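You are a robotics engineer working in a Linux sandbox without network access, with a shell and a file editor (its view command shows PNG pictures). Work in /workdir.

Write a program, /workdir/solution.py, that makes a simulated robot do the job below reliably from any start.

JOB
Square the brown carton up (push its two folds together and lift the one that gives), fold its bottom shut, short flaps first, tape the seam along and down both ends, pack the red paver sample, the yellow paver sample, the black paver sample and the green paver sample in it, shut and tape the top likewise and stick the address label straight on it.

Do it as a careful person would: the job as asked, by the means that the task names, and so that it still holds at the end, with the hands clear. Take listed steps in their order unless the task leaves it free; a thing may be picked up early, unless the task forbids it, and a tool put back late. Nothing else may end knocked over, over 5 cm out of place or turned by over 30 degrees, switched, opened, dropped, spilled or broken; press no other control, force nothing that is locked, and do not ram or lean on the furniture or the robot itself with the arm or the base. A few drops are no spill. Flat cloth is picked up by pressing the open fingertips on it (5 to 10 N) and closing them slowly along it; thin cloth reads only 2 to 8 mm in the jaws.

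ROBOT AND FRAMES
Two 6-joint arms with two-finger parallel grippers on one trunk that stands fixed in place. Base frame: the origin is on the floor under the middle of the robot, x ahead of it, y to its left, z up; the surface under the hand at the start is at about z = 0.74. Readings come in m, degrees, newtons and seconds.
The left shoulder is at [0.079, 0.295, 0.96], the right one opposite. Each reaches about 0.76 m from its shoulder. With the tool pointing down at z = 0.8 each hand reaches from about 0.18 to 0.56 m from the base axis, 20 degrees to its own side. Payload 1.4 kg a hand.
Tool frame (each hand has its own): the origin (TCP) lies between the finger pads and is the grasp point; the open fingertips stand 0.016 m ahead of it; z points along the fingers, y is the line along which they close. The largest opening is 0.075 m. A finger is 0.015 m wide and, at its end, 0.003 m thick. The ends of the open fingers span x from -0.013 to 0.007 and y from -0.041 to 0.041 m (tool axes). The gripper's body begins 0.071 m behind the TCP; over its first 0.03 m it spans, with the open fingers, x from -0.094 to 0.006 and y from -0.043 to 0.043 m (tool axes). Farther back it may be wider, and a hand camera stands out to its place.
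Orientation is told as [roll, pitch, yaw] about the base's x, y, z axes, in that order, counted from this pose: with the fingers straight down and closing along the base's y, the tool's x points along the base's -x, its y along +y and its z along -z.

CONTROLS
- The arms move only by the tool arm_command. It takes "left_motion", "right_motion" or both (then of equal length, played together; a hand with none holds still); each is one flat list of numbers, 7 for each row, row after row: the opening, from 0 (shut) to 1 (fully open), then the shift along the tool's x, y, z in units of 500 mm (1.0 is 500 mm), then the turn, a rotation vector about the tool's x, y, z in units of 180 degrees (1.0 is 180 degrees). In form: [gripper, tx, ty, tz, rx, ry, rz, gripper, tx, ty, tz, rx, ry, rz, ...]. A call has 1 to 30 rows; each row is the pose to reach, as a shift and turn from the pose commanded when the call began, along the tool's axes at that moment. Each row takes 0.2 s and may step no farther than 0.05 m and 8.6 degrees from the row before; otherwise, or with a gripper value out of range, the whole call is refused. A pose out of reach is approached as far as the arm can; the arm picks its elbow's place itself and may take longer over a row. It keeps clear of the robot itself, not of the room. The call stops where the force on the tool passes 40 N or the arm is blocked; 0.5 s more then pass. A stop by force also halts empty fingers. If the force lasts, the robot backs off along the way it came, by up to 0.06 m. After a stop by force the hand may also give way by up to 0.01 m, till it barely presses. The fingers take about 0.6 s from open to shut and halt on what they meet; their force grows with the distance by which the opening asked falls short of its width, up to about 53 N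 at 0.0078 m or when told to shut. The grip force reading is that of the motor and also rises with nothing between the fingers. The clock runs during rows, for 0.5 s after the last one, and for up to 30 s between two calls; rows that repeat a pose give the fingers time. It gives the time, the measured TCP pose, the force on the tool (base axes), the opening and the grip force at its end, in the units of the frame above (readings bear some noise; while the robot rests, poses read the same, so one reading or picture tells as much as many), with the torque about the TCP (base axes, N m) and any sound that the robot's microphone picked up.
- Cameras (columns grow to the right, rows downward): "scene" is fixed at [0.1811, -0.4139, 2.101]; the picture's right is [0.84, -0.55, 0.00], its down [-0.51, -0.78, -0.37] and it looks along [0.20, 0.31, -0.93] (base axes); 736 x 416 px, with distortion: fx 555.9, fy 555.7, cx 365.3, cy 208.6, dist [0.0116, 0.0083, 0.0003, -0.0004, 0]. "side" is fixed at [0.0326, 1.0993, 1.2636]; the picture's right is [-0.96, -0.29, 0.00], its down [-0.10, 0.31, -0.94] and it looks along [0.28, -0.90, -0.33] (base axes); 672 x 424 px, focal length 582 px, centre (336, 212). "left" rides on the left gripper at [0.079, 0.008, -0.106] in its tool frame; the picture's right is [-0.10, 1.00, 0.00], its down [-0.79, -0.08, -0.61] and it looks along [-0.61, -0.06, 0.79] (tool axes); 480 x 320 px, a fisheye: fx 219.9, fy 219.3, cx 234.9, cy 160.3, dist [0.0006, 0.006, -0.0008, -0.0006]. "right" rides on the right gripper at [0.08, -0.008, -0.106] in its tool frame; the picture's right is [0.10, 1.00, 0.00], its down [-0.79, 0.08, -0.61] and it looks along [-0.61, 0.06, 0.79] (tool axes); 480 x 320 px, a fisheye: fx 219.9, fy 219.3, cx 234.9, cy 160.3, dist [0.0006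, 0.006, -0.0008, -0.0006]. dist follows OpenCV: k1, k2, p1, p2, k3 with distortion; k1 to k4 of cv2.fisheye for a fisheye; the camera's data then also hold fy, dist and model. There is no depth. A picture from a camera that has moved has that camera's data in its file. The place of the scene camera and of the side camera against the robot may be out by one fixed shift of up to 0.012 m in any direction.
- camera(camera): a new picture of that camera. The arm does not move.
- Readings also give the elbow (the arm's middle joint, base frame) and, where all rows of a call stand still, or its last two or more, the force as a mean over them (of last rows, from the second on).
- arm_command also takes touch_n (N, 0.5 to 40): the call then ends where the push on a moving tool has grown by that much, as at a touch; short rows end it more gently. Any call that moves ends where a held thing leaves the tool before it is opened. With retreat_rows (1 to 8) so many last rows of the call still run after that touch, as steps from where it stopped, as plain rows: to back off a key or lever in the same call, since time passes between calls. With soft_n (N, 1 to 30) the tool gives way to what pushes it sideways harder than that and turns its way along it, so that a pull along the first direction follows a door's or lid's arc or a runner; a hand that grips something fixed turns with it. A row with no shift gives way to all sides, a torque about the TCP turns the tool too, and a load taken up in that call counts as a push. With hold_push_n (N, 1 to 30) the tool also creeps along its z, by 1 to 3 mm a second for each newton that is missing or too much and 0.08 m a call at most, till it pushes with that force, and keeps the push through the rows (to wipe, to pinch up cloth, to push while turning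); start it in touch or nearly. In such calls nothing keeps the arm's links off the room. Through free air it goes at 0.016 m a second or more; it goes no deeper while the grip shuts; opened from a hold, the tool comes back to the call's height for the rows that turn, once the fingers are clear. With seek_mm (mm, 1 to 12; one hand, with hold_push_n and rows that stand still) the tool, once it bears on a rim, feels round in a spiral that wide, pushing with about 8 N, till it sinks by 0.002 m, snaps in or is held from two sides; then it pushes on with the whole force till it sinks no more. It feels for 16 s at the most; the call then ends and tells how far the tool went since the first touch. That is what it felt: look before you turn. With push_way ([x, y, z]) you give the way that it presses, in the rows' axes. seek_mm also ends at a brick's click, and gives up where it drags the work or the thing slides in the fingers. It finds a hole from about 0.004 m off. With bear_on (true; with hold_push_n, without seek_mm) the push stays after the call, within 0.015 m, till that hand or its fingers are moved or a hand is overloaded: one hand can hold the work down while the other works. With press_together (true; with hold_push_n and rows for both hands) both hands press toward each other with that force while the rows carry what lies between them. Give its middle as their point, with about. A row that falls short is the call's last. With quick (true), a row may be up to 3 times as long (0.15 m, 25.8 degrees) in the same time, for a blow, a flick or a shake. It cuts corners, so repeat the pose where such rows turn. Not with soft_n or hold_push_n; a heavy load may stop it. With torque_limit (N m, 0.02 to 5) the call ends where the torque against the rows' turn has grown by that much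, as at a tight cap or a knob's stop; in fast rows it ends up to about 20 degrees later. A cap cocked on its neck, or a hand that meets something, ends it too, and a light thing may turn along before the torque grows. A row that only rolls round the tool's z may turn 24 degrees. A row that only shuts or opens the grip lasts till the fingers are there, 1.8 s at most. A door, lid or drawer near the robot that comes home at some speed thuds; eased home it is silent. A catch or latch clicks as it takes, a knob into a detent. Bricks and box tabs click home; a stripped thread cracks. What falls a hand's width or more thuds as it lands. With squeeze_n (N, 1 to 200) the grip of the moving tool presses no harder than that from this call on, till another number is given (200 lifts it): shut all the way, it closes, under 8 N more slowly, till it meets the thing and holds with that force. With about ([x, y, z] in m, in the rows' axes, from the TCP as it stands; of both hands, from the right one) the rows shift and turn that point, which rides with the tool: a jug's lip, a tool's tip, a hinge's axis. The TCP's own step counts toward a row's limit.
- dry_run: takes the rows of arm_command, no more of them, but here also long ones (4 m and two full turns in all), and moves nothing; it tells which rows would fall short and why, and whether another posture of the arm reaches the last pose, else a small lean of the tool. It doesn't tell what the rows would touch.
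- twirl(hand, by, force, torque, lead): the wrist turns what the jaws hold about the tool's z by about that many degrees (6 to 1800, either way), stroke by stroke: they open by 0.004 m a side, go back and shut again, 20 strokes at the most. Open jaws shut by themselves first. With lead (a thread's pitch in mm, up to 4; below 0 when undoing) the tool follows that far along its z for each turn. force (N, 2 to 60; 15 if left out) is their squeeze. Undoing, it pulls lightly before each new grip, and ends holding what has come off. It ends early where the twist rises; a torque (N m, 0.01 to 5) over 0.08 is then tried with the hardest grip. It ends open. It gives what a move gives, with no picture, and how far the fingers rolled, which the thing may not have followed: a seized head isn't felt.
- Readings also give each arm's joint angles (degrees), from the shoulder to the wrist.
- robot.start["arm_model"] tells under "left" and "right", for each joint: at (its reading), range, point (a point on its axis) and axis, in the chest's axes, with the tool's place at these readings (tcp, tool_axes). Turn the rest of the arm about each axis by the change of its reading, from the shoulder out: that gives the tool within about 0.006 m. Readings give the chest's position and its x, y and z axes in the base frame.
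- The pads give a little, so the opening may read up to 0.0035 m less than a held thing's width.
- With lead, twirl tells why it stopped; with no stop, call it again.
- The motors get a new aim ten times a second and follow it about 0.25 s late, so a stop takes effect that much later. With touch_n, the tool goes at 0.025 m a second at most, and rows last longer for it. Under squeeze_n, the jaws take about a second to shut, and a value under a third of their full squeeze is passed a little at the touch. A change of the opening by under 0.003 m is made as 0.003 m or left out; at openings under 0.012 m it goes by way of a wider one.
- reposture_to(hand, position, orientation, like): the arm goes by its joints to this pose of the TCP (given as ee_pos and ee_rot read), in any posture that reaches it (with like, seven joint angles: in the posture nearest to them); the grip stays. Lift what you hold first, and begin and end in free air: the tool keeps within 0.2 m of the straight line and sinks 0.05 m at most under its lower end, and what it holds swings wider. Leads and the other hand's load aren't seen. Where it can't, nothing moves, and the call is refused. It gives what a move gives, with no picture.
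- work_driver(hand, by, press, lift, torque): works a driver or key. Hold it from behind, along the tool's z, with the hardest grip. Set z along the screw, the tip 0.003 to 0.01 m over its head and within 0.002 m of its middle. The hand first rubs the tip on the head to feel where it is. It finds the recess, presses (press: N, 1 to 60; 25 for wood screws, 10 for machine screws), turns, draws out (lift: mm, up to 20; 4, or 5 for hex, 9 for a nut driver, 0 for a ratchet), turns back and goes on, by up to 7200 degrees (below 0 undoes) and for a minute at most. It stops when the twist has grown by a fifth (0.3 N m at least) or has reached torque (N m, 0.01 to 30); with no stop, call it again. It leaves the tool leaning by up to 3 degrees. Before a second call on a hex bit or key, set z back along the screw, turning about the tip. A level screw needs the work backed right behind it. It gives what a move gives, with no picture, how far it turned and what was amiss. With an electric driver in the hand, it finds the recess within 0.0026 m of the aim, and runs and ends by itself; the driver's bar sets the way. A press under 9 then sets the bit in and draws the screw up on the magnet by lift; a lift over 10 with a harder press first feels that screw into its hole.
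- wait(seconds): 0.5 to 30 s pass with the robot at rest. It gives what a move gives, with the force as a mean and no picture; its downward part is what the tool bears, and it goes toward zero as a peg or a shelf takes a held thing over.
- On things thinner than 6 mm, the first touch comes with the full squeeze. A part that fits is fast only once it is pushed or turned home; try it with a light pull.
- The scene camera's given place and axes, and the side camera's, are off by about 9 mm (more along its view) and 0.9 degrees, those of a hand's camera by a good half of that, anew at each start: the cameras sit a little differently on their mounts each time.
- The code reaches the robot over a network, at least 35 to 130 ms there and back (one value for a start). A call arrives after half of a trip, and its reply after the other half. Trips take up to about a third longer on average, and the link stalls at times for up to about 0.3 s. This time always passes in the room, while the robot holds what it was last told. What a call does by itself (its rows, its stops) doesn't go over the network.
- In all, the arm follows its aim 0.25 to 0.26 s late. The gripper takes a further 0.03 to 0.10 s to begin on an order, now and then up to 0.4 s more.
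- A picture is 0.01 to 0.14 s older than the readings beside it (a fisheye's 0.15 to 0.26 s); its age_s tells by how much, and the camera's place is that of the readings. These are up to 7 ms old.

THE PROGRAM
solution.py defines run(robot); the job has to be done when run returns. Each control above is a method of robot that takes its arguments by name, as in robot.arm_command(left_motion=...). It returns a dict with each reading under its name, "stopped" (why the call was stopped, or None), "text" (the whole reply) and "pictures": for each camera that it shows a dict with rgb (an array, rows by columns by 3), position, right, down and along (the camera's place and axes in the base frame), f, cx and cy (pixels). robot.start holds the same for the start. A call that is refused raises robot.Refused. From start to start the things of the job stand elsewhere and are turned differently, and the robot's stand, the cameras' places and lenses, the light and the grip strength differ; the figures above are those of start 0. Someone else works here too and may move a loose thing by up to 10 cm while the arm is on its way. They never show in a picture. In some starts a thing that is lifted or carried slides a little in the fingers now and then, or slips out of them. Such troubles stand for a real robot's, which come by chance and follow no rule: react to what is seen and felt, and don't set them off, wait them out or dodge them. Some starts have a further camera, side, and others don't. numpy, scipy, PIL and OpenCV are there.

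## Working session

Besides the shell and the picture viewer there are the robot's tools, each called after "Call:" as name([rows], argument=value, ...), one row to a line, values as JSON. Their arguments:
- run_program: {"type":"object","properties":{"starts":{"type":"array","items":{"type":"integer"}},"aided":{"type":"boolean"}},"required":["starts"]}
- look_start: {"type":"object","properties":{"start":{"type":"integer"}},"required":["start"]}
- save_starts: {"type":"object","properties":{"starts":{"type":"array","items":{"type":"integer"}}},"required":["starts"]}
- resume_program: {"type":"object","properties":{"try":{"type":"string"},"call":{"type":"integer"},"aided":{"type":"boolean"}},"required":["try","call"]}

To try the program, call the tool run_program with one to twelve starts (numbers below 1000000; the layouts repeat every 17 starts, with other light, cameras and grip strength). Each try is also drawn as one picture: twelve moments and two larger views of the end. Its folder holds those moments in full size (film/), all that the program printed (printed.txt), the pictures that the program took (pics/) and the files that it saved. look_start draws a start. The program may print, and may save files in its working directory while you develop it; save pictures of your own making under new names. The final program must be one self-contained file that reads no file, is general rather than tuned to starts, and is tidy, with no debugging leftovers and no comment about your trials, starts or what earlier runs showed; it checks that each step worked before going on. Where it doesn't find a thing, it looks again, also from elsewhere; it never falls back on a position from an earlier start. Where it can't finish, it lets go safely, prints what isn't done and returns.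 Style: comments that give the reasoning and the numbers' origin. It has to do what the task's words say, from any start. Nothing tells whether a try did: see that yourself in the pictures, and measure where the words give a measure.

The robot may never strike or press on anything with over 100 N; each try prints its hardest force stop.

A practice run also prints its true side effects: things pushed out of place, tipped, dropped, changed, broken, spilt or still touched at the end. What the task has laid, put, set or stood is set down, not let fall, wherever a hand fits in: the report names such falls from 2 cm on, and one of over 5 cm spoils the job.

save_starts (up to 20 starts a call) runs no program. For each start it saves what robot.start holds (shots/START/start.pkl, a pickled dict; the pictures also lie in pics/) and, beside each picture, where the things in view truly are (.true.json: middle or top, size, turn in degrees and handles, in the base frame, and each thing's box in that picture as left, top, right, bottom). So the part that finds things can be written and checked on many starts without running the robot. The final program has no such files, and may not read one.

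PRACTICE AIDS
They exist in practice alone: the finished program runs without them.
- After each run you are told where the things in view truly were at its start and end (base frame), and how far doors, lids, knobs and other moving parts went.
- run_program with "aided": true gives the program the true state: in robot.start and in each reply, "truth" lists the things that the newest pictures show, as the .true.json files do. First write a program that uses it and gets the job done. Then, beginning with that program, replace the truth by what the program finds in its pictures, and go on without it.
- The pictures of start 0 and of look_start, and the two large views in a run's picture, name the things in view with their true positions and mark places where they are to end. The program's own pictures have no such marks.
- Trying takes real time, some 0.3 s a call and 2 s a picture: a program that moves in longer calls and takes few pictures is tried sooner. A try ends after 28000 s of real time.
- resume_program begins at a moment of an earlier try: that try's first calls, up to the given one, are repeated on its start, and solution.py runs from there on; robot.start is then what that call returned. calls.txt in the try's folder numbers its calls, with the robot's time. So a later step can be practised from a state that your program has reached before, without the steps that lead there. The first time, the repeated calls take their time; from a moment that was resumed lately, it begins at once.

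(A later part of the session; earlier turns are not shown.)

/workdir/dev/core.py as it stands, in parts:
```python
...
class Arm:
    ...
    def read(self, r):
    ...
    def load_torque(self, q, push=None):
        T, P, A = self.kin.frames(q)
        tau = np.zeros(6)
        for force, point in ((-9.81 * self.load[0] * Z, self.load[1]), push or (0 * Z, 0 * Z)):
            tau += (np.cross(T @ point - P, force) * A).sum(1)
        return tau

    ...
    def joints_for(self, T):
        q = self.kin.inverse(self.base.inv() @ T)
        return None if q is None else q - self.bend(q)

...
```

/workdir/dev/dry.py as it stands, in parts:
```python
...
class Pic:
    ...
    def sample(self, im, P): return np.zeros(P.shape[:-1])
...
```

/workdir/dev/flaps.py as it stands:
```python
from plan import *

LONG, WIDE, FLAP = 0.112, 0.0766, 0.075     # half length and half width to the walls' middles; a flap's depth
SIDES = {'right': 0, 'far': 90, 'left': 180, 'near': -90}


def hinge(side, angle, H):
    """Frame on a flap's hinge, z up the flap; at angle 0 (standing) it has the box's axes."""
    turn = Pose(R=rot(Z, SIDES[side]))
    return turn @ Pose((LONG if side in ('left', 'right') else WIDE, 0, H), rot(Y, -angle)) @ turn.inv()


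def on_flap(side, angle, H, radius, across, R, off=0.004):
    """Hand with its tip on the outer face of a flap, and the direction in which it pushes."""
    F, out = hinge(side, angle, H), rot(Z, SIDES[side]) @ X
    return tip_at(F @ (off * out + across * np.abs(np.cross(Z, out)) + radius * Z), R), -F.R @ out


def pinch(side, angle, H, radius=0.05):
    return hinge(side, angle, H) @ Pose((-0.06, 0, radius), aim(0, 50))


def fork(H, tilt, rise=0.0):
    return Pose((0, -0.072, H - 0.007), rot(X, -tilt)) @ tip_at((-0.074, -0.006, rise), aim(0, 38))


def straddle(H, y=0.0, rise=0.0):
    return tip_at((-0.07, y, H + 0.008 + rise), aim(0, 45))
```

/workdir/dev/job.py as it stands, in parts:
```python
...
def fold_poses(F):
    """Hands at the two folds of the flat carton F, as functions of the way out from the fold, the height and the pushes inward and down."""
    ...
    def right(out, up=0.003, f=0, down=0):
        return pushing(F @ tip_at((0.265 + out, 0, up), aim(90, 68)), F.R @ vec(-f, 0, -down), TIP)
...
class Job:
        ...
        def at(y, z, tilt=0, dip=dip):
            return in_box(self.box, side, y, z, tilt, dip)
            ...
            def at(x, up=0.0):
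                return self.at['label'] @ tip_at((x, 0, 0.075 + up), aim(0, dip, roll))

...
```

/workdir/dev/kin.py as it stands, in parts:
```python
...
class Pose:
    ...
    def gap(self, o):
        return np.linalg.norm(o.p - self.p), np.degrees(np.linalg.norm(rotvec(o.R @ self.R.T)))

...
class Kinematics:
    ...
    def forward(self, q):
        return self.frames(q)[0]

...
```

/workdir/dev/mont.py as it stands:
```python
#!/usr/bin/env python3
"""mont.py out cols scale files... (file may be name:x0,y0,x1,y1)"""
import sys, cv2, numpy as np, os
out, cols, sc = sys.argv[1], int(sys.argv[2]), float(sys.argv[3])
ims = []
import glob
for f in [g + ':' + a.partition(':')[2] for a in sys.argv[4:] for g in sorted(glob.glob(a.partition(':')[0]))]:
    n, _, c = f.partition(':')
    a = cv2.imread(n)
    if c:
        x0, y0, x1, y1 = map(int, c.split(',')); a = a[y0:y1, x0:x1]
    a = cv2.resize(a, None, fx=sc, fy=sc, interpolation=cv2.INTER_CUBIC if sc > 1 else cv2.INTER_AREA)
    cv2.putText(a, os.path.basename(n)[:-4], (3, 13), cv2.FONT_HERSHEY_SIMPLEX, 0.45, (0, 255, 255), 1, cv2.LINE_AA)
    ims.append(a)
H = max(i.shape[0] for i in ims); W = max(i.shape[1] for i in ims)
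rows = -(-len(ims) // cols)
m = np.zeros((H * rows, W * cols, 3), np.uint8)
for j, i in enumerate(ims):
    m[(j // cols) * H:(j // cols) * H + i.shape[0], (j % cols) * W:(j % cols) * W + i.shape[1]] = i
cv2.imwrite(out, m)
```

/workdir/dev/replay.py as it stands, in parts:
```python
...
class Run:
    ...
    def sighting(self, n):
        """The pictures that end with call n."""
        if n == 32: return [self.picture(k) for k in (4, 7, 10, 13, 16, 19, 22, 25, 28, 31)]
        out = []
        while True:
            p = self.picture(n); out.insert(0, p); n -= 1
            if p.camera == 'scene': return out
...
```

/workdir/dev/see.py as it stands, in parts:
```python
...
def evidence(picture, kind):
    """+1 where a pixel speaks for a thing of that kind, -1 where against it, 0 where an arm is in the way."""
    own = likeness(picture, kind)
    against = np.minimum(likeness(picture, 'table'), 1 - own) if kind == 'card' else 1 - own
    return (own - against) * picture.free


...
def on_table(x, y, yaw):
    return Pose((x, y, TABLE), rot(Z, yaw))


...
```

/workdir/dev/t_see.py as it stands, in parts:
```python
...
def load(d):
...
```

```bash
cd /workdir/dev; cat kin.py | sed -n 60,153p; cat > d_pop.py <<'E'
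from job import *
import pickle
_, j = pickle.load(open('/workdir/runs/075_start52/ck_02.pkl','rb'))
L, R = j.rig.arms
np.set_printoptions(precision=1, suppress=True, linewidth=200)
for name, F in [('52 bad', (0.446,-0.162,-70)), ('52 bad11', (0.452,-0.168,-70)), ('67 bad', (0.426,-0.227,-70)), ('60 ok', (0.449,-0.099,-69)), ('51 ok', (0.456,-0.196,-79)), ('64 ok', (0.442,-0.097,-72)), ('56', (0.46,-0.1,-81)), ('57', (0.47,-0.149,-83))]:
    F = on_table(*F); left, right = fold_poses(F)
    T = right(0, 0.018, 25); q = R.joints_for(T); dq = -np.degrees(R.load_torque(q, T.bears) / STIFF)
    A, B = R.kin.forward(q), R.kin.forward(q + dq)
    print(name, q, dq, (A.gap(B)[0]*1000).round(), A.gap(B)[1].round())
E
python d_pop.py; grep -h "blocked" /workdir/runs/07*/trace.txt | sed 's/.*stopped in/stopped in/' | cut -c1-200 | sort | uniq -c | sort -rn | head
```

```text
    def inv(self):
        return Pose(-self.R.T @ self.p, self.R.T)

    def shifted(self, *d):
        return Pose(self.p + np.ravel(d), self.R)

    def along(self, *d):
        return Pose(self.p + self.R @ np.ravel(d), self.R)

    def turned(self, axis, deg, about=None):
        R = rot(axis, deg)
        c = self.p if about is None else np.asarray(about, float)
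        return Pose(c + R @ (self.p - c), R @ self.R)

    def toward(self, o, t):
        return Pose(self.p + t * (o.p - self.p), from_rotvec(t * rotvec(o.R @ self.R.T)) @ self.R)

    def gap(self, o):
        return np.linalg.norm(o.p - self.p), np.degrees(np.linalg.norm(rotvec(o.R @ self.R.T)))

    def __repr__(self):
        return '(%.4f %.4f %.4f | %.1f %.1f %.1f)' % (*self.p, *R_to_rpy(self.R))


class Kinematics:
    """Closed-form model of one arm; the lengths are those of robot.start['arm_model']."""
    SHOULDER, UPPER, FORE, FORE_UP, WRIST, HAND, HAND_X = 0.02, 0.264, 0.245, 0.06, 0.074, 0.1663, 0.044
    LOW = vec(-148, -88, 2, -88, 2, -118)
    HIGH = vec(173, 118, 175, 88, 178, 118)

    def __init__(self, side):
        self.s = -1.0 if side == 'left' else 1.0    # the left arm's readings are mirrored
        self.base = vec(0.06, -0.3 * self.s, 0.96)

    def chain(self, q):
        """For any number of postures: the tool's place and axes, and a point and the axis of every joint."""
        s, q = self.s, np.moveaxis(np.asarray(q, float), -1, 0)
        R1 = spin(2, s * q[0])
        R2 = R1 @ spin(1, q[1])
        R3 = R2 @ spin(1, q[2] - 90)
        R4 = R3 @ spin(1, q[3])
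        R5 = R4 @ spin(2, -s * (q[4] - 90))
        R6 = R5 @ spin(0, s * q[5]) @ spin(1, 90.0)
        p2 = self.base + R1[..., 0] * self.SHOULDER
        p3 = p2 + R2[..., 2] * self.UPPER
        p4 = p3 + R3 @ vec(self.FORE, 0, self.FORE_UP)
        p5 = p4 + R4[..., 0] * self.WRIST
        points = np.stack([self.base + 0 * p2, p2, p3, p4, p5, p5], -2)
        axes = np.stack([s * R1[..., 2], R1[..., 1], R1[..., 1], R1[..., 1], -s * R4[..., 2], s * R5[..., 0]], -2)
        return p5 + R6 @ vec(self.HAND_X, 0, self.HAND), R6, points, axes

    def frames(self, q):
        p, R, points, axes = self.chain(q)
        return Pose(p, R), points, axes

    def forward(self, q):
        return self.frames(q)[0]

    def jacobian(self, q):
        tool, points, axes = self.frames(q)
        return np.vstack([np.cross(axes, tool.p - points).T, axes.T])

    def inverse(self, T):
        """Joint angles (elbow up), or None where the wrist is out of reach; limits are not applied."""
        s = self.s
        w = T @ vec(-self.HAND_X, 0, -self.HAND) - self.base
        a1 = np.degrees(np.arctan2(w[1], w[0]))
        R1 = rot(Z, a1)
        z = R1.T @ T.R[:, 2]
        a5 = np.degrees(np.arcsin(np.clip(z[1], -1, 1)))
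        pitch = np.degrees(np.arctan2(-z[2], z[0]))
        pitch = wrap(pitch - 45) + 45
        R5 = R1 @ rot(Y, pitch) @ rot(Z, a5)
        y = R5.T @ T.R[:, 1]
        a6 = np.degrees(np.arctan2(y[2], y[1]))
        r = np.hypot(w[0], w[1]) - self.SHOULDER - self.WRIST * np.cos(np.radians(pitch))
        h = w[2] + self.WRIST * np.sin(np.radians(pitch))
        fore = np.hypot(self.FORE, self.FORE_UP)
        d = np.hypot(r, h)
        c = (d * d - self.UPPER ** 2 - fore ** 2) / (2 * self.UPPER * fore)
        if abs(c) > 1:
            return None
        bend = np.arccos(c)
        q2 = np.degrees(np.arctan2(r, h) - np.arctan2(fore * np.sin(bend), self.UPPER + fore * c))
        q3 = np.degrees(bend + np.arctan2(self.FORE_UP, self.FORE))
        return vec(s * a1, q2, q3, pitch + 90 - q2 - q3, 90 - s * a5, s * a6)

    def room(self, q):
        """Degrees to the nearest joint limit or to the stretched elbow, where the arm has no lift."""
        return np.minimum(np.minimum(q - self.LOW, self.HIGH - q).min(-1), 0.6 * (q[..., 2] - 22))

    def margin(self, T):
        q = self.inverse(T)
        return -99.0 if q is None else self.room(q)
52 bad [-15.3  48.7  84.   28.1  78.3 -33.9] [  7.3   2.1   3.9  20.9 -21.6   5.9] 173.0 37.0
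52 bad11 [-15.8  50.2  81.1  29.6  78.1 -34.4] [  7.4   2.1   3.9  21.1 -21.5   5.9] 174.0 37.0
67 bad [-23.7  49.6  82.   31.1  75.9 -42.2] [  6.6   2.5   4.6  25.  -19.3   5.9] 181.0 39.0
60 ok [ -7.2  47.5  86.5  25.5  80.5 -27. ] [  7.8   1.7   3.2  17.  -23.1   5.9] 166.0 34.0
51 ok [-21.4  45.3  90.5  24.4  79.3 -31.1] [  7.3   1.9   3.7  19.3 -22.2   5.9] 168.0 36.0
64 ok [ -7.7  43.6  93.9  21.6  81.4 -24.6] [  7.6   1.6   3.   15.6 -23.6   5.9] 160.0 33.0
56 [ -9.2  39.6 101.5  17.   84.  -17.6] [  7.6   1.1   2.3  11.3 -24.7   5.9] 148.0 31.0
57 [-15.8  41.6  97.7  19.4  82.4 -21.9] [  7.6   1.4   2.8  14.  -24.    5.9] 155.0 33.0
     10 stopped in row 12 (right hand): the arm was blocked; the commanded pose is now the measured one
      2 stopped in row 5 (left hand): the arm was blocked; the commanded pose is now the measured one
      2 stopped in row 11 (right hand): the arm was blocked; the commanded pose is now the measured one
      2 stopped in row 10 (right hand): the arm was blocked; the commanded pose is now the measured one
      1 stopped in row 6 (left hand): the arm was blocked; the commanded pose is now the measured one
      1 stopped in row 5 (left hand): the arm was blocked (hand on something outside); the commanded pose is now the measured one
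      1 stopped in row 21 (left hand): the arm was blocked (hand on something outside); the commanded pose is now the measured one
      1 stopped in row 16 (left hand): the arm was blocked (hand on something outside); the commanded pose is now the measured one
      1 stopped in row 14 (left hand): the arm was blocked (hand on something outside); the commanded pose is now the measured one
      1 stopped in row 13 (left hand): the arm was blocked; the commanded pose is now the measured one
```

```bash
cd /workdir; for s in 53 54; do echo "#### $s"; python dev/show.py 075_start$s "STEP 2" 14 | cut -c1-250; grep -o "[a-z]* hand out of reach[^;]*" runs/075_start$s/trace.txt | tail -2; done; echo "### 66"; python dev/show.py 075_start66 "STEP 1" 80 | tail -42 | cut -c1-170
```

```text
#### 53
/workdir/runs/075_start53
[97|166] === STEP 2 square the carton up
[98|166] SEE carton True (0.393 -0.166 -66) err[-2, -2]), 0, 'tilt', 0) share 0.99
[100|177] slide_carton:482 l e[-5 -2 4] F[-3 4 1]
[101|181] ODD arm_command ['right hand out of reach, approached as far as the arm can: row 13 (row 13: the arm would meet the other arm; short by 0.04 m and 4.0 degrees)']
[101|181] slide_carton:482 r e[0 0 0] F[-6 -2 2] STOP right hand out of reach, approached as far as the arm can: row 13 (row 13: the arm would m
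[101|181] rkdir/dev/job.py", line 551, in square_up | .426 -.233 -66 z748 lw2
[105|181] end real 448
right hand out of reach, approached as far as the arm can: row 13 (row 13: the arm would meet the other arm
#### 54
/workdir/runs/075_start54
[72|128] === STEP 2 square the carton up
[73|128] SEE carton True (0.381 -0.108 -6) None share 1.00
[74|138] slide_carton:482 l e[-2 1 1] F[-2 2 0]
[75|142] slide_carton:482 r e[-5 3 -5] F[1 -1 -3]
[78|142] SEE carton True (0.382 -0.108 -6) err[5, 5]), 0, 'tilt', 0) share 1.00
[80|153] slide_carton:486 l e[-3 1 0] F[-1 7 3] r e[0 -3 0] F[-4 -3 1]
[81|154] slide_carton:487 l e[-3 1 -5] F[-2 0 0] r e[-4 3 -3] F[-1 2 0]
[82|156] slide_carton:488 l e[-2 0 -8] F[1 -1 -1] r e[2 -1 2] F[0 0 1]
[83|156] SEE carton True (0.395 -0.217 -44) err[3, 5]), -1, 'tilt', 0) share 1.00
[84|164] slide_carton:482 l e[0 -1 7] F[-2 3 1]
[85|170] ODD arm_command ['right hand out of reach, approached as far as the arm can: row 20 (row 20: the arm would meet the other arm; short by 0.02 m and 6.0 degrees)']
[85|170] slide_carton:482 r e[0 0 0] F[-5 -5 2] STOP right hand out of reach, approached as far as the arm can: row 20 (row 20: the arm would m
[85|170] rkdir/dev/job.py", line 551, in square_up |  lw2
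[89|170] end real 480
right hand out of reach, approached as far as the arm can: row 20 (row 20: the arm would meet the other arm
### 66
/workdir/runs/075_start66
[33|64] === STEP 1 make room
[35|72] take:260 l e[-1 -3 3] F[-2 0 0] w67.9
[37|72] SEE black True (0.529 0.174 13) err[107, -17]), -20, 'tilt', 0) share 0.72
[38|77] take:260 l e[0 -1 2] F[-2 0 0] w67.9
[40|77] SEE black True (0.423 0.005 100) err[-4, 1]), 1, 'tilt', 0) share 0.82
[41|82] take:260 l e[1 0 3] F[-3 2 1] w67.9
[43|82] SEE black False (0.423 0.005 100) err[-4, 1]), 1, 'tilt', 0) share 0.60
[44|88] find:148 l e[-1 -1 -1] F[0 0 0] w67.9
[46|88] SEE black True (0.423 0.003 98) err[-4, -1]), -1, 'tilt', 0) share 0.79
[47|93] take:260 l e[-2 -2 3] F[-3 1 0] w67.9
[49|93] SEE black False (0.423 0.003 98) err[-4, -1]), -1, 'tilt', 0) share 0.61
[50|98] find:148 l e[-2 0 -2] F[1 -1 0] w67.9
[52|98] SEE black True (0.423 0.003 98) err[-4, -1]), -1, 'tilt', 0) share 0.79
[53|104] take:260 l e[-1 -1 2] F[-1 -1 1] w67.9
[55|104] SEE black False (0.423 0.003 98) err[-4, -1]), -1, 'tilt', 0) share 0.66
[56|110] find:148 l e[-2 -1 -1] F[0 1 0] w67.9
[58|110] SEE black True (0.423 0.003 98) err[-4, -1]), -1, 'tilt', 0) share 0.79
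[58|110] ile "/workdir/dev/job.py", line 405, in make_room |  
[62|110] end real 323
```

```bash
cd /workdir; cat dev/dry.py | sed -n 1,60p; cat dev/an_guard.py; cat dev/see.py; ls runs/075_start66 | grep "p04[0-9]"
```

```text
"""Offline run of the whole job on the known layouts with a perfect robot and perfect sight."""
import sys, pickle, time, traceback; sys.path.insert(0, '/workdir/dev')
import job, dbg
from job import *
from fake import Fake
LAY = pickle.load(open('/workdir/dev/layouts.pkl', 'rb'))
GUESS = {9: (0.24, 0.72), 13: (0.24, 0.72), 14: (0.31, 0.78), 15: (0.21, 0.68), 16: (0.25, 0.72)}
class Pic:
    free = np.ones((2, 2), np.float32); colour = np.zeros((2, 2, 3), np.float32)
    def sample(self, im, P): return np.zeros(P.shape[:-1])
class Bot(Fake):
    def reply(self, **kw):
        r = super().reply(**kw)
        for s in self.T:
            if self.w[s] < 1e-6 and getattr(self, 'job', None):
                f = sys._getframe(1); name = None
                while f:
                    if f.f_code.co_name == 'take' and f.f_locals['arm'].side == s: name = f.f_locals['name']
                    f = f.f_back
                a = getattr(self.job.rig, s); name = name or (a in self.job.held and self.job.held[a][0])
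                if name: r[s + '_grip_width'] = 0.022 if name == 'gun' else 0.045
        return r
    def sync(self): pass
    def arm_command(self, **kw):
        self.rig = None; r = super().arm_command(**kw); r['heard'] = 'rip snap'; return r
def nocarry(a, Q, fixed):
    C, r = body_balls(a, Q); n = len(hand_balls(0))
    g = np.where((r < 0.01) | ((np.arange(len(r)) >= n) & (r < 0.04)), 1, C[..., 2] - TABLE + 0.01 - r).min()
    return min(g, *(min(from_block(np.c_[c, r], T, h).min() for c in C) for T, h in fixed))
t8 = np.linspace(0, 1, 8)[:, None]
def links(a, q):
    T, P, A = a.kin.frames(q); p = [P[2], P[3], P[4], T @ vec(-0.044, 0, -0.07), T.p]
    return np.array([a + t8 * (b - a) for a, b in zip(p, p[1:])])
OK = np.array([[148, 142, 140, 133], [142, 138, 131, 131], [140, 131, 115, 92], [133, 131, 92, 45]]) / 1000
def guard(a, b): return (np.linalg.norm(a[:, None, :, None] - b[None, :, None], axis=-1).min((2, 3)) - OK).min()
def watch(j, bot):
    rig, move = j.rig, j.rig.move; bot.seen = []
    def spy(paths, **kw):
        r = move(paths, **kw)
        f = sys._getframe(1)
        while f and (not f.f_code.co_filename.endswith('job.py') or f.f_code.co_name in ('travel', 'park', 'release', 'lay')): f = f.f_back
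        if f and hasattr(j, 'wall'):
            fixed = j.blocks('box', 'carton', 'gun', *PAVERS, *['label'] * (f.f_code.co_name == 'label')) + [PLATFORM]
            n = max(map(len, paths.values())); idx = sorted({*range(0, n, 2), n - 1})
            Q = {a: np.array([a.joints_for(paths[a][min(i, len(paths[a]) - 1)] if a in paths else a.goal) for i in idx]) for a in rig.arms}
            B = [body_balls(a, Q[a]) for a in rig.arms]
            gap = min(between(*[np.c_[C[i], r] for C, r in B]) for i in range(len(idx)))
            if len(paths) == 2 or 1: gap = min(gap, 0.012 + min(guard(*[links(a, Q[a][i]) for a in rig.arms]) for i in range(len(idx))))
            bot.seen.append((f'{f.f_code.co_name}:{f.f_lineno}', {a.side: int(a.kin.room(Q[a]).min()) for a in paths}, gap, bot.t, min(nocarry(a, Q[a], fixed) for a in paths)))
        for a in rig.arms: a.q = a.joints_for(a.goal)
        return r
    rig.move = spy
class Dry(Job):
    def look(self, *a): return [Pic()]
    def find(self, name, *a):
        return True
    def see_tube(self, F, corner, *a): return F, corner
    def see_box(self, flaps, *a, corner=None): return corner or 0
    def survey(self):
        T, lim = LAY[self.lay]; self.edge, self.wall = lim or GUESS[self.lay]; p = list(PAVERS)
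import re, glob
from job import *
K = {s: Kinematics(s) for s in ('left', 'right')}
def seg(a, b, c, d):
    t = np.linspace(0, 1, 30)[:, None]
    return np.linalg.norm((a + t * (b - a))[:, None] - (c + t * (d - c)), axis=-1).min()
rows = []
for f in sorted(glob.glob('/workdir/runs/*/trace.txt')):
    for l in open(f):
        if 'arm_command' not in l[:20]: continue
        try: Q = {s: np.array(eval(re.search(s + r'_joint angles: (\[.*?\])', l).group(1)))[[0, 1, 3, 4, 5, 6]] for s in K}
        except Exception: continue
        pts = {}
        for s in K:
            T, P, A = K[s].frames(Q[s]); pts[s] = [P[1], P[2], P[3], P[4], T @ vec(-0.044, 0, -0.07), T.p]
        D = np.array([[seg(*pts['left'][i:i + 2], *pts['right'][j:j + 2]) for j in range(5)] for i in range(5)])
        rows.append(('would meet the other' in l, f.split('/')[-2], l.split()[0], D))
np.set_printoptions(linewidth=200)
for r in rows:
    if r[0]: print(r[1:3]); print((r[3] * 1000).round().astype(int))
ok = np.array([r[3] for r in rows if not r[0]]); print('min ok'); print((ok.min(0) * 1000).round().astype(int))
from flaps import *
from collections import namedtuple
from scipy.optimize import minimize

# Lowest and highest log_colour of each kind of surface, counted from the table's green.
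COLOURS = {'card': ((-1.6, -0.24, 0.28), (0.5, 0.02, 1.4)), 'red': ((-1.3, -0.9, 0.34), (0.4, -0.24, 1.6)),
           'yellow': ((-0.8, 0.02, 0.5), (0.7, 0.4, 1.6)), 'green': ((-0.9, 0.07, -0.15), (0.4, 0.4, 0.3)),
           'black': ((-1.7, -0.3, -0.03), (-0.24, -0.09, 0.2)), 'white': ((0.35, -0.3, -0.25), (2, 0, 0.25)),
           'table': ((-0.75, -0.22, -0.13), (0.35, 0.07, 0.25))}
BLEND = vec(0.12, 0.05, 0.1)


def likeness(picture, kind):
    low, high = (np.float32(v) for v in COLOURS[kind])
    inside = (np.minimum(picture.colour - low, high - picture.colour) / np.float32(BLEND)).min(-1)
    return np.clip(inside + 0.5, 0, 1)


def evidence(picture, kind):
    """+1 where a pixel speaks for a thing of that kind, -1 where against it, 0 where an arm is in the way."""
    own = likeness(picture, kind)
    against = np.minimum(likeness(picture, 'table'), 1 - own) if kind == 'card' else 1 - own
    return (own - against) * picture.free


def table_green(pictures):
    grid, found = Grid(0.004), []
    for p in pictures:
        C = blur(log_colour(p.sample(p.rgb, grid.points(TABLE))), 1.0)
        C = C[table_mask(C) & (np.linalg.norm(grid.xy - p.pose.p[:2], axis=-1) < 1.6 * (p.pose.p[2] - TABLE))]
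        found.append(C[C[:, 1] >= np.median(C[:, 1])] if len(C) else C)
    return np.median(np.concatenate(found), 0)


def prepare(picture, green, balls):
    """Colours counted from the table's, and the pixels that the arms (balls) leave free."""
    C = log_colour(picture.rgb) - np.float32(green)
    S = blur(C, 2.0)
    table = (np.abs(S[..., 1]) < 0.04) & (np.abs(S[..., 2]) < 0.07)
    if picture.fisheye and table.mean() > 0.03:     # the hand cameras set their exposure anew for each picture
        C[..., 0] -= np.percentile(S[..., 0][table], 55)
    near = np.linalg.norm(balls[:, None, :3] - balls[:, :3], axis=-1) < 0.05
    balls = ((balls[:, None] + balls) / 2)[np.triu(near)]
    local = picture.pose.inv() @ balls[:, :3]
    dist = np.linalg.norm(local, axis=1)
    free = np.ones(C.shape[:2], np.uint8)
    for (u, v), r, d, z in zip(picture.lens(local), balls[:, 3], dist, local[:, 2]):
        if z > 0.25 * d and d > r + 0.03:
            cv2.circle(free, (int(u), int(v)), int(picture.f[0] * (r + 0.004 + 0.006 * d) / d * 1.1), 0, -1)
    if picture.fisheye:
        v, u = np.indices(free.shape)
        free[np.hypot(u - picture.c[0], v - picture.c[1]) > 1.03 * picture.f[0]] = 0
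    picture.colour, picture.free = C, free.astype(np.float32)
    return picture


def on_table(x, y, yaw):
    return Pose((x, y, TABLE), rot(Z, yaw))


def yaw_of(T):
    return np.degrees(np.arctan2(T.R[1, 0], T.R[0, 0]))


def brick(x, y, z):
    return np.array([(a, b, c) for a in x for b in y for c in z])


def drum(x, y, r, z):
    return np.array([(x + r * np.cos(a), y + r * np.sin(a), c) for a in np.arange(16) * np.pi / 8 for c in z])


# Things as lists of convex parts, standing on z = 0.
PAVER = [brick((-0.0375, 0.0375), (-0.0225, 0.0225), (0, 0.035))]
LABEL = [brick((-0.057, 0.057), (-0.038, 0.038), (0.075,))]
GUN = [drum(-0.105, 0.06, 0.037, (0.055,)), brick((-0.295, -0.164), (0.022, 0.044), (0.013, 0.045))]
FLAT = [brick((-0.11, 0.26), (-0.124, 0.124), (0, 0.007))]


def lying(corner):
    """The opened carton on its front wall; corner is the angle at its left fold."""
    a = np.radians(np.clip(corner, 2, 110))
    top = 0.153 * vec(np.cos(a), 0, np.sin(a))
    floor = brick((-LONG, LONG), (-0.124, 0.124), (0,))
    return [np.r_[floor, floor + top]]


def standing(H, flaps, corner=90):
    """Four walls up to H, and those flaps that stand or lean at a given angle."""
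    skew = np.array([[1, 0, 0], [np.cos(np.radians(corner)), np.sin(np.radians(corner)), 0], [0, 0, 1]])
    parts = []
    for side, turn in SIDES.items():
        out, across = ((LONG, WIDE) if turn % 180 == 0 else (WIDE, LONG))
        R = rot(Z, turn)
        parts.append(brick((out - 0.0015, out + 0.0015), (-across, across), (0, H)) @ R.T)
        if side in flaps:
            parts.append(hinge(side, flaps[side], H) @ (brick((-0.0015, 0.0015), (0.003 - across, across - 0.003), (0, FLAP)) @ R.T))
    if not flaps:
        parts = [np.concatenate(parts)]
    return [p @ skew for p in parts]


class Window:
    """A picture's evidence as a plain pinhole camera at its place sees it, aimed at a ball of the room."""

    def __init__(self, picture, kind, centre, radius, step):
        z = centre - picture.pose.p
        d = np.linalg.norm(z)
        x = unit(np.cross(picture.pose.R[:, 1], z))
        self.pose, self.f = Pose(picture.pose.p, np.column_stack([x, np.cross(z / d, x), z / d])), d / step
        self.half = int(self.f * min(radius / np.sqrt(max(d * d - radius * radius, 1e-6)), 1.5))
        v, u = np.indices((2 * self.half + 1,) * 2) - self.half
        self.image = picture.sample(evidence(picture, kind), self.pose @ np.stack([u, v, 0 * u + self.f], -1))

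    def cover(self, parts):
        mask = np.zeros(self.image.shape, np.uint8)
        for part in parts:
            P = (part - self.pose.p) @ self.pose.R
            uv = (P[:, :2] / np.maximum(P[:, 2:], 0.01) * self.f + self.half) * 16
            cv2.fillConvexPoly(mask, cv2.convexHull(uv.astype(np.int32)), 1, shift=4)
        return mask > 0


Fit = namedtuple('Fit', 'pose values share area')


def fit(pictures, kind, shape, guess, extra=(), reach=0.03):
    """Pose on the table at which shape(*extra) best covers the pixels of its kind; extra holds (guess, spread) in degrees.
    Also gives the extra values and the share of the thing's visible pixels that have its colour."""
    parts = shape(*(e[0] for e in extra))
    points = np.concatenate(parts)
    centre = (points.min(0) + points.max(0)) / 2
    size = np.linalg.norm(points - centre, axis=1).max()
    step = 0.0005 + size / 200
    windows = [Window(p, kind, guess @ centre, size + reach, step) for p in pictures]
    scale = vec(0.01, 0.01, np.degrees(0.01 / size), *(e[1] for e in extra))

    def place(z):
        x = z * scale
        return guess @ Pose().turned(Z, x[2], centre).shifted(x[0], x[1], 0), x[3:] + [e[0] for e in extra]

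    def covered(z):
        T, values = place(z)
        placed_parts = [T @ p for p in (shape(*values) if extra else parts)]
        return np.concatenate([w.image[w.cover(placed_parts)] for w in windows])

    # What the pictures leave open stays near the guess: a step of one scale costs as much as a strip 1 mm wide along the thing.
    cost = lambda z: (np.hypot(z, 0.3).sum() * size * 0.001 / step ** 2) - covered(z).sum()
    z = np.zeros(len(scale))
    for wide in (reach / 0.02, 0.5):
        z = minimize(cost, z, method='Nelder-Mead', options=dict(initial_simplex=np.r_[[z], z + wide * np.eye(len(z))], xatol=0.03, fatol=1e9)).x
    w = covered(z)
    return Fit(*place(z), w[w > 0].sum() / max(np.abs(w).sum(), 0.2 * len(w) / len(windows), 1), w.sum() * step ** 2)


def search(pictures, kind, parts, turns, allowed, skip=()):
    """Best place for a thing, by the outline of its top, among the places that allowed(xy) passes; skip lists blocks that it cannot be in."""
    grid = Grid(0.004, (0.12, 0.85))
    P = grid.points(TABLE + max(p[:, 2].max() for p in parts))
    total, count = 0, 0.3
    for p in pictures:
        steep = np.float32(np.linalg.norm(P[..., :2] - p.pose.p[:2], axis=-1) < 1.2 * (p.pose.p[2] - P[0, 0, 2]))
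        total, count = total + p.sample(evidence(p, kind), P) * steep, count + p.sample(p.free, P) * steep
    seen = np.float32(total / count)
    for T, half in skip:
        seen[(np.abs((P - T.p) @ T.R)[..., :2] < half[:2]).all(-1)] = -0.3
    n = int(max(np.linalg.norm(p[:, :2], axis=1).max() for p in parts) / grid.step) + 5
    best, barred = [], ~allowed(grid.xy)
    for yaw in turns:
        inside = np.zeros((2 * n + 1,) * 2, np.uint8)
        for p in parts:
            cv2.fillConvexPoly(inside, cv2.convexHull(np.int32(np.round((p @ rot(Z, yaw).T)[:, 1::-1] / grid.step)) + n), 1)
        ring = np.float32(dilate(inside, 4) & ~dilate(inside, 1))
        score = cv2.filter2D(seen, -1, inside / np.float32(inside.sum()) - 0.6 * ring / ring.sum(), borderType=cv2.BORDER_CONSTANT) - 9 * barred
        best.append((score.max(), *grid.xy[np.unravel_index(score.argmax(), score.shape)], yaw))
    return on_table(*max(best)[1:])


def table_limits(scene):
    """x of the table's near edge (the first row of the map that is largely green) and of the white board behind the work."""
    grid = Grid(0.004, (0.12, 0.9), (-0.45, 0.3))
    P, x = grid.points(TABLE), grid.xy[:, 0, 0]
    green = scene.sample(np.float32(blur(scene.colour, 1.0)[..., 1] > -0.08), P).mean(1)
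    white = scene.sample(likeness(scene, 'white') * scene.free, P)[:, grid.xy[0, :, 1] < -0.03].mean(1)
    edge = x[np.argmax(green > 0.25)]
    return edge, np.r_[x[(white > 0.15) & (x > edge + 0.35)], edge + 0.5].min()
p040__left.pk
p040__left.png
p042__scene.pk
p042__scene.png
p043__left.pk
p043__left.png
p045__scene.pk
p045__scene.png
p046__left.pk
p046__left.png
p048__scene.pk
p048__scene.png
p049__left.pk
p049__left.png
```

```bash
cd /workdir; python dev/mont.py v/a.png 3 1 "runs/075_start66/p036__scene.png:200,60,560,330" "runs/075_start66/p037__left.png" "runs/075_start66/p042__scene.png:200,60,560,330" "runs/075_start66/p043__left.png" "runs/075_start66/p046__left.png"
```

```text
(no output)
```

View /workdir/v/a.png

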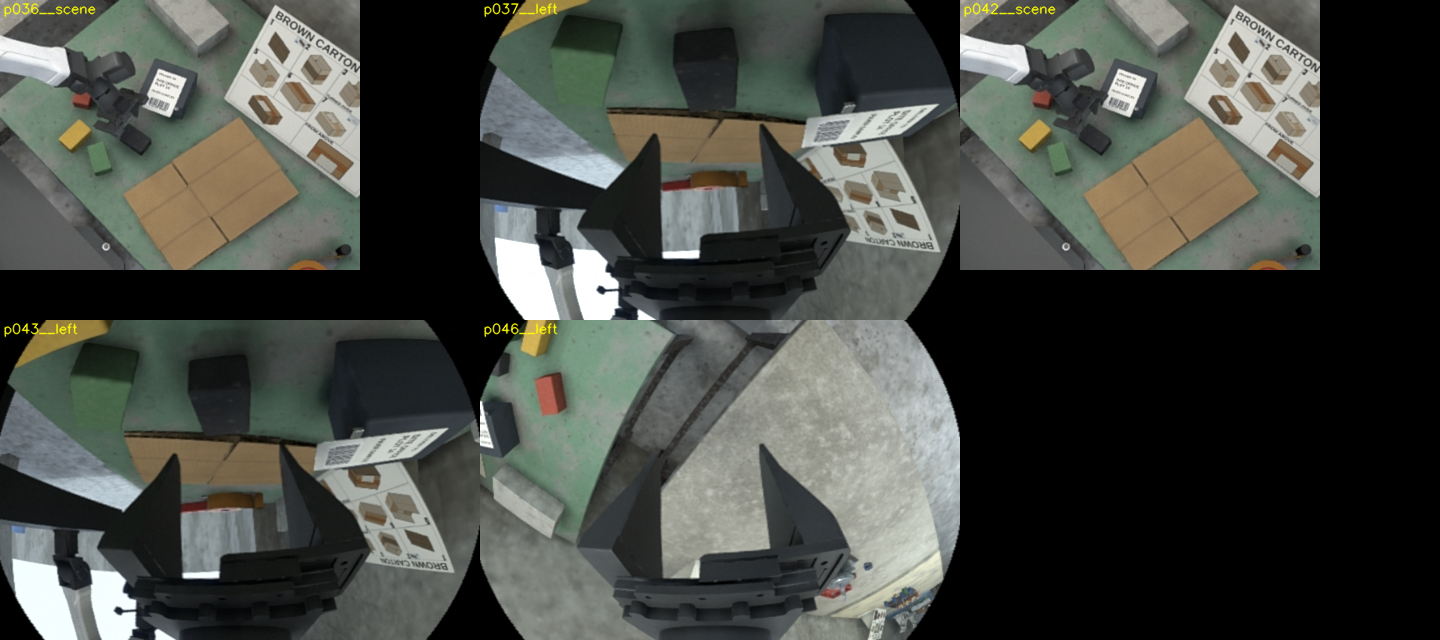

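```bash
cd /workdir/dev; cat replay.py; cat > d_black.py <<'E'
from replay import *
import glob, sys, re
np.set_printoptions(precision=2, suppress=True, linewidth=200)
for d in sorted(glob.glob('/workdir/runs/07[35]_*')):
    try: r = Run(d)
    except Exception as e: print(d, e); continue
    log = open(d + '/log.txt').read()
    for m in re.finditer(r'\[(\d+)\|\d+\]\s+SEE black (\w+) \((\S+) (\S+) (\S+)\).*share (\S+)', log):
        n = int(m.group(1))
        if n < 34: continue
        try: pics = r.sighting(n)
        except Exception as e: continue
        T = on_table(*map(float, m.groups()[2:5]))
        out = []
        for p in pics:
            if not p.fisheye: continue
            P = T @ np.array([(x, y, 0.035) for x in np.linspace(-0.025, 0.025, 7) for y in np.linspace(-0.012, 0.012, 5)])
            c = p.sample(p.colour, P[None])[0]
            out.append((np.median(c, 0), c.std(0), np.median(p.sample(p.rgb, P[None])[0], 0)))
        if out: print(d[-11:], n, m.group(6), *out[0])
E
python d_black.py 2>&1 | tail -50
```

```text
"""Offline replay of the sightings of earlier runs."""
import sys, glob, pickle, re, os; sys.path.insert(0, '/workdir/dev')
from job import *
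np.set_printoptions(precision=2, suppress=True, linewidth=200)
class Run:
    def __init__(self, d):
        self.d = d; f = sorted(glob.glob(d + '/ck_[0-9]*.pkl')) + glob.glob(d + '/ck_crash.pkl')
        self.j = pickle.load(open(f[0], 'rb'))[1]
        self.trace = {int(l.split()[0]): l for l in open(d + '/trace.txt') if l[0].isdigit()}
        self.log = open(d + '/log.txt').read().split('\n')
    def readings(self, n):
        for k in sorted((k for k in self.trace if k <= n), reverse=True):
            if 'left_ee_pos' in self.trace[k] and 'right_ee_pos' in self.trace[k]:
                return {a: eval(b) for a, b in re.findall(r'((?:left|right)_[a-z_ ]+): (\[.*?\]|[-\d.]+)', self.trace[k])}
    def picture(self, n):
        f = glob.glob(self.d + '/p%03d_*.pk' % n)
        if not f: return None
        data, truth = pickle.load(open(f[0], 'rb')); c = f[0][:-3].split('_')[-1]
        p = Picture(dict(data, rgb=cv2.imread(f[0][:-3] + '.png')[..., ::-1].copy())); j = self.j; r = self.readings(n)
        for a in j.rig.arms:
            a.read(r); a.opening = a.width / 0.075; a.carried = np.zeros((0, 4))
            if a.side == c: p.pose = a.at @ a.mount
        if c == 'scene': p.pose = j.rig.scene_pose
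        if c == 'side': return None
        p.camera, p.truth, p.n = c, truth, n
        return prepare(p, j.green[c], j.balls())
    def sighting(self, n):
        """The pictures that end with call n."""
        if n == 32: return [self.picture(k) for k in (4, 7, 10, 13, 16, 19, 22, 25, 28, 31)]
        out = []
        while True:
            p = self.picture(n); out.insert(0, p); n -= 1
            if p.camera == 'scene': return out
    def sees(self, name):
        return [(int(l[1:].split('|')[0]), l) for l in self.log if ' SEE ' + name in l]
def true(pictures, key):
    t = [t for p in pictures for t in p.truth or [] if t['name'] == key]
    return t and t[-1]
def true_gun(pictures):
    t = true(pictures, 'red tape gun')
    return t and on_table(*t['centre'][:2], t['yaw']).along(0.1415, -0.051, 0)
073_start53 37 0.87 [-0.49 -0.18  0.02] [0.08 0.01 0.01] [72. 69. 70.]
073_start53 40 0.10 [-0.73 -0.18  0.04] [0.13 0.01 0.03] [61. 57. 58.]
073_start53 56 0.00 [-0.74 -0.18  0.1 ] [0.09 0.01 0.03] [55. 52. 50.]
073_start58 37 0.90 [-0.7  -0.18  0.12] [0.04 0.01 0.02] [44. 41. 38.]
073_start58 51 0.98 [-0.55 -0.18  0.1 ] [0.06 0.01 0.02] [45. 43. 39.]
073_start64 37 0.28 [-0.52 -0.18  0.03] [0.07 0.01 0.01] [62. 62. 63.]
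073_start64 53 0.94 [-0.5  -0.18  0.06] [0.1  0.01 0.03] [58. 57. 57.]
073_start66 37 0.66 [-0.64 -0.18 -0.02] [0.09 0.01 0.02] [44. 47. 49.]
073_start66 40 0.79 [-3.12 -0.19  0.07] [1.05 0.04 0.04] [0. 0. 0.]
073_start66 43 0.66 [-0.65 -0.18 -0.02] [0.09 0.01 0.02] [41. 43. 45.]
073_start66 46 0.80 [-3.05 -0.19  0.06] [1.06 0.06 0.05] [1. 1. 1.]
073_start66 49 0.85 [-0.56 -0.18 -0.  ] [0.07 0.01 0.01] [50. 53. 54.]
073_start66 65 0.88 [-0.73 -0.17  0.  ] [0.21 0.03 0.01] [52. 54. 55.]
073_start67 37 0.90 [-0.58 -0.18  0.05] [0.1  0.02 0.03] [48. 46. 48.]
073_start67 52 0.67 [-0.67 -0.18  0.05] [0.22 0.02 0.03] [51. 49. 49.]
075_start53 37 0.12 [-0.7  -0.18  0.07] [0.1  0.01 0.03] [61. 57. 56.]
075_start53 53 0.00 [-0.75 -0.18  0.1 ] [0.1  0.01 0.03] [56. 52. 50.]
075_start58 37 0.91 [-0.7  -0.18  0.12] [0.06 0.01 0.02] [44. 40. 38.]
075_start58 52 0.97 [-0.55 -0.18  0.11] [0.05 0.01 0.02] [46. 44. 41.]
075_start64 37 0.30 [-0.52 -0.18  0.04] [0.08 0.01 0.02] [62. 61. 62.]
075_start64 51 0.78 [-0.53 -0.18  0.06] [0.1  0.01 0.02] [59. 58. 58.]
075_start64 325 0.92 [-0.54 -0.18  0.02] [0.03 0.01 0.01] [63. 63. 64.]
075_start64 328 0.76 [-0.86 -0.16  0.08] [0.4  0.03 0.07] [38. 37. 38.]
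075_start64 331 0.97 [-0.89 -0.17  0.06] [0.17 0.02 0.02] [35. 34. 33.]
075_start64 334 0.94 [-0.78 -0.17  0.06] [0.36 0.04 0.05] [38. 37. 38.]
075_start64 337 0.94 [-1.01 -0.18  0.11] [0.1  0.03 0.03] [29. 27. 27.]
075_start64 340 0.80 [-0.88 -0.17  0.09] [0.18 0.02 0.03] [39. 37. 37.]
075_start66 37 0.72 [0. 0. 0.] [0. 0. 0.] [0. 0. 0.]
075_start66 40 0.82 [0. 0. 0.] [0.51 0.03 0.01] [0. 0. 0.]
075_start66 43 0.60 [-0.68 -0.18 -0.02] [0.1  0.01 0.02] [34. 36. 37.]
075_start66 46 0.79 [-3.07 -0.19  0.07] [0.91 0.04 0.05] [0. 0. 0.]
075_start66 49 0.61 [-0.67 -0.18 -0.03] [0.08 0.01 0.02] [36. 38. 40.]
075_start66 52 0.79 [-3.05 -0.18  0.07] [0.93 0.04 0.04] [0. 0. 0.]
075_start66 55 0.66 [-0.65 -0.18 -0.03] [0.08 0.01 0.02] [40. 43. 45.]
075_start66 58 0.79 [-3.08 -0.19  0.07] [0.98 0.03 0.05] [0. 0. 0.]
075_start67 37 0.89 [-0.57 -0.18  0.06] [0.11 0.02 0.03] [48. 46. 47.]
075_start67 53 0.69 [-0.72 -0.18  0.06] [0.21 0.02 0.03] [49. 46. 47.]
```

```bash
cd /workdir/dev; grep -h "SEE black" ../runs/075_start53/log.txt ../runs/075_start64/log.txt ../runs/075_start67/log.txt| cut -c1-130; cat > d_black2.py <<'E'
from replay import *
rows = []
for d, n in (('075_start53', 37), ('075_start53', 53), ('075_start64', 37), ('075_start66', 43), ('075_start66', 37), ('075_start67', 53)):
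    r = Run('/workdir/runs/' + d); pics = r.sighting(n); row = []
    for p in pics:
        e = evidence(p, 'black'); im = p.rgb.copy(); ev = np.uint8(np.dstack([127 + 127 * e] * 3))
        if not p.fisheye: im, ev = im[40:360, 160:640], ev[40:360, 160:640]
        row += [im, ev]
        if p.fisheye:
            P = r.j.at['label'] @ np.array([(-0.036, y, z) for y in (-0.04, 0, 0.04) for z in (0.02, 0.04)] + [(0.07, y, 0.073) for y in (-0.03, 0.03)])
            print(d, n, 'feeder', np.median(p.sample(p.colour, P[None])[0], 0))
    rows.append(np.hstack(row))
cv2.imwrite('/workdir/v/a.png', cv2.resize(np.vstack(rows), None, fx=0.75, fy=0.75, interpolation=cv2.INTER_AREA)[..., ::-1])
E
python d_black2.py
```

```text
[32|46]   SEE black True (0.613 -0.037 30) ('err', array([-1, -4]), -4, 'tilt', 0) share 0.83
[37|70]   SEE black True (0.616 -0.035 33) ('err', array([ 2, -2]), -1, 'tilt', 0) share 0.12
[53|95]   SEE black True (0.577 0.061 2) ('err', array([ 4, -3]), -2, 'tilt', 0) share 0.00
[32|46]   SEE black True (0.388 0.110 46) ('err', array([-2, -1]), 2, 'tilt', 0) share 0.88
[37|71]   SEE black True (0.390 0.113 44) ('err', array([0, 2]), 0, 'tilt', 0) share 0.30
[51|94]   SEE black True (0.480 0.196 35) ('err', array([-1, -1]), 0, 'tilt', 0) share 0.78
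[322|614]   SEE black False (0.480 0.196 35) ('err', array([-6, -8]), -4, 'tilt', 0) share 0.00
[325|619]   SEE black True (0.487 0.201 38) ('err', array([ 1, -3]), -1, 'tilt', 0) share 0.92
[328|623]   SEE black True (0.472 0.176 64) ('err', array([-14, -28]), 25, 'tilt', 0) share 0.76
[331|631]   SEE black True (0.496 0.198 16) ('err', array([10, -6]), -23, 'tilt', 0) share 0.97
[334|637]   SEE black True (0.503 0.196 -52) ('err', array([17, -8]), 89, 'tilt', 0) share 0.94
[337|641]   SEE black True (0.488 0.200 32) ('err', array([ 2, -4]), -7, 'tilt', 0) share 0.94
[340|645]   SEE black True (0.481 0.189 53) ('err', array([ -5, -15]), 14, 'tilt', 0) share 0.80
[32|45]   SEE black True (0.415 0.014 109) ('err', array([-7,  0]), -1, 'tilt', 0) share 0.87
[37|69]   SEE black True (0.417 0.013 109) ('err', array([-5, -1]), -1, 'tilt', 0) share 0.89
[53|97]   SEE black True (0.401 0.326 -179) ('err', array([-2,  6]), 0, 'tilt', 0) share 0.69
075_start53 37 feeder [-0.02 -0.09  0.  ]
075_start53 53 feeder [-0.57 -0.15  0.02]
075_start64 37 feeder [-0.84 -0.16  0.  ]
075_start66 43 feeder [-0.43 -0.11 -0.09]
075_start66 37 feeder [-0.41 -0.09 -0.09]
075_start67 53 feeder [-0.7  -0.15 -0.02]
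```

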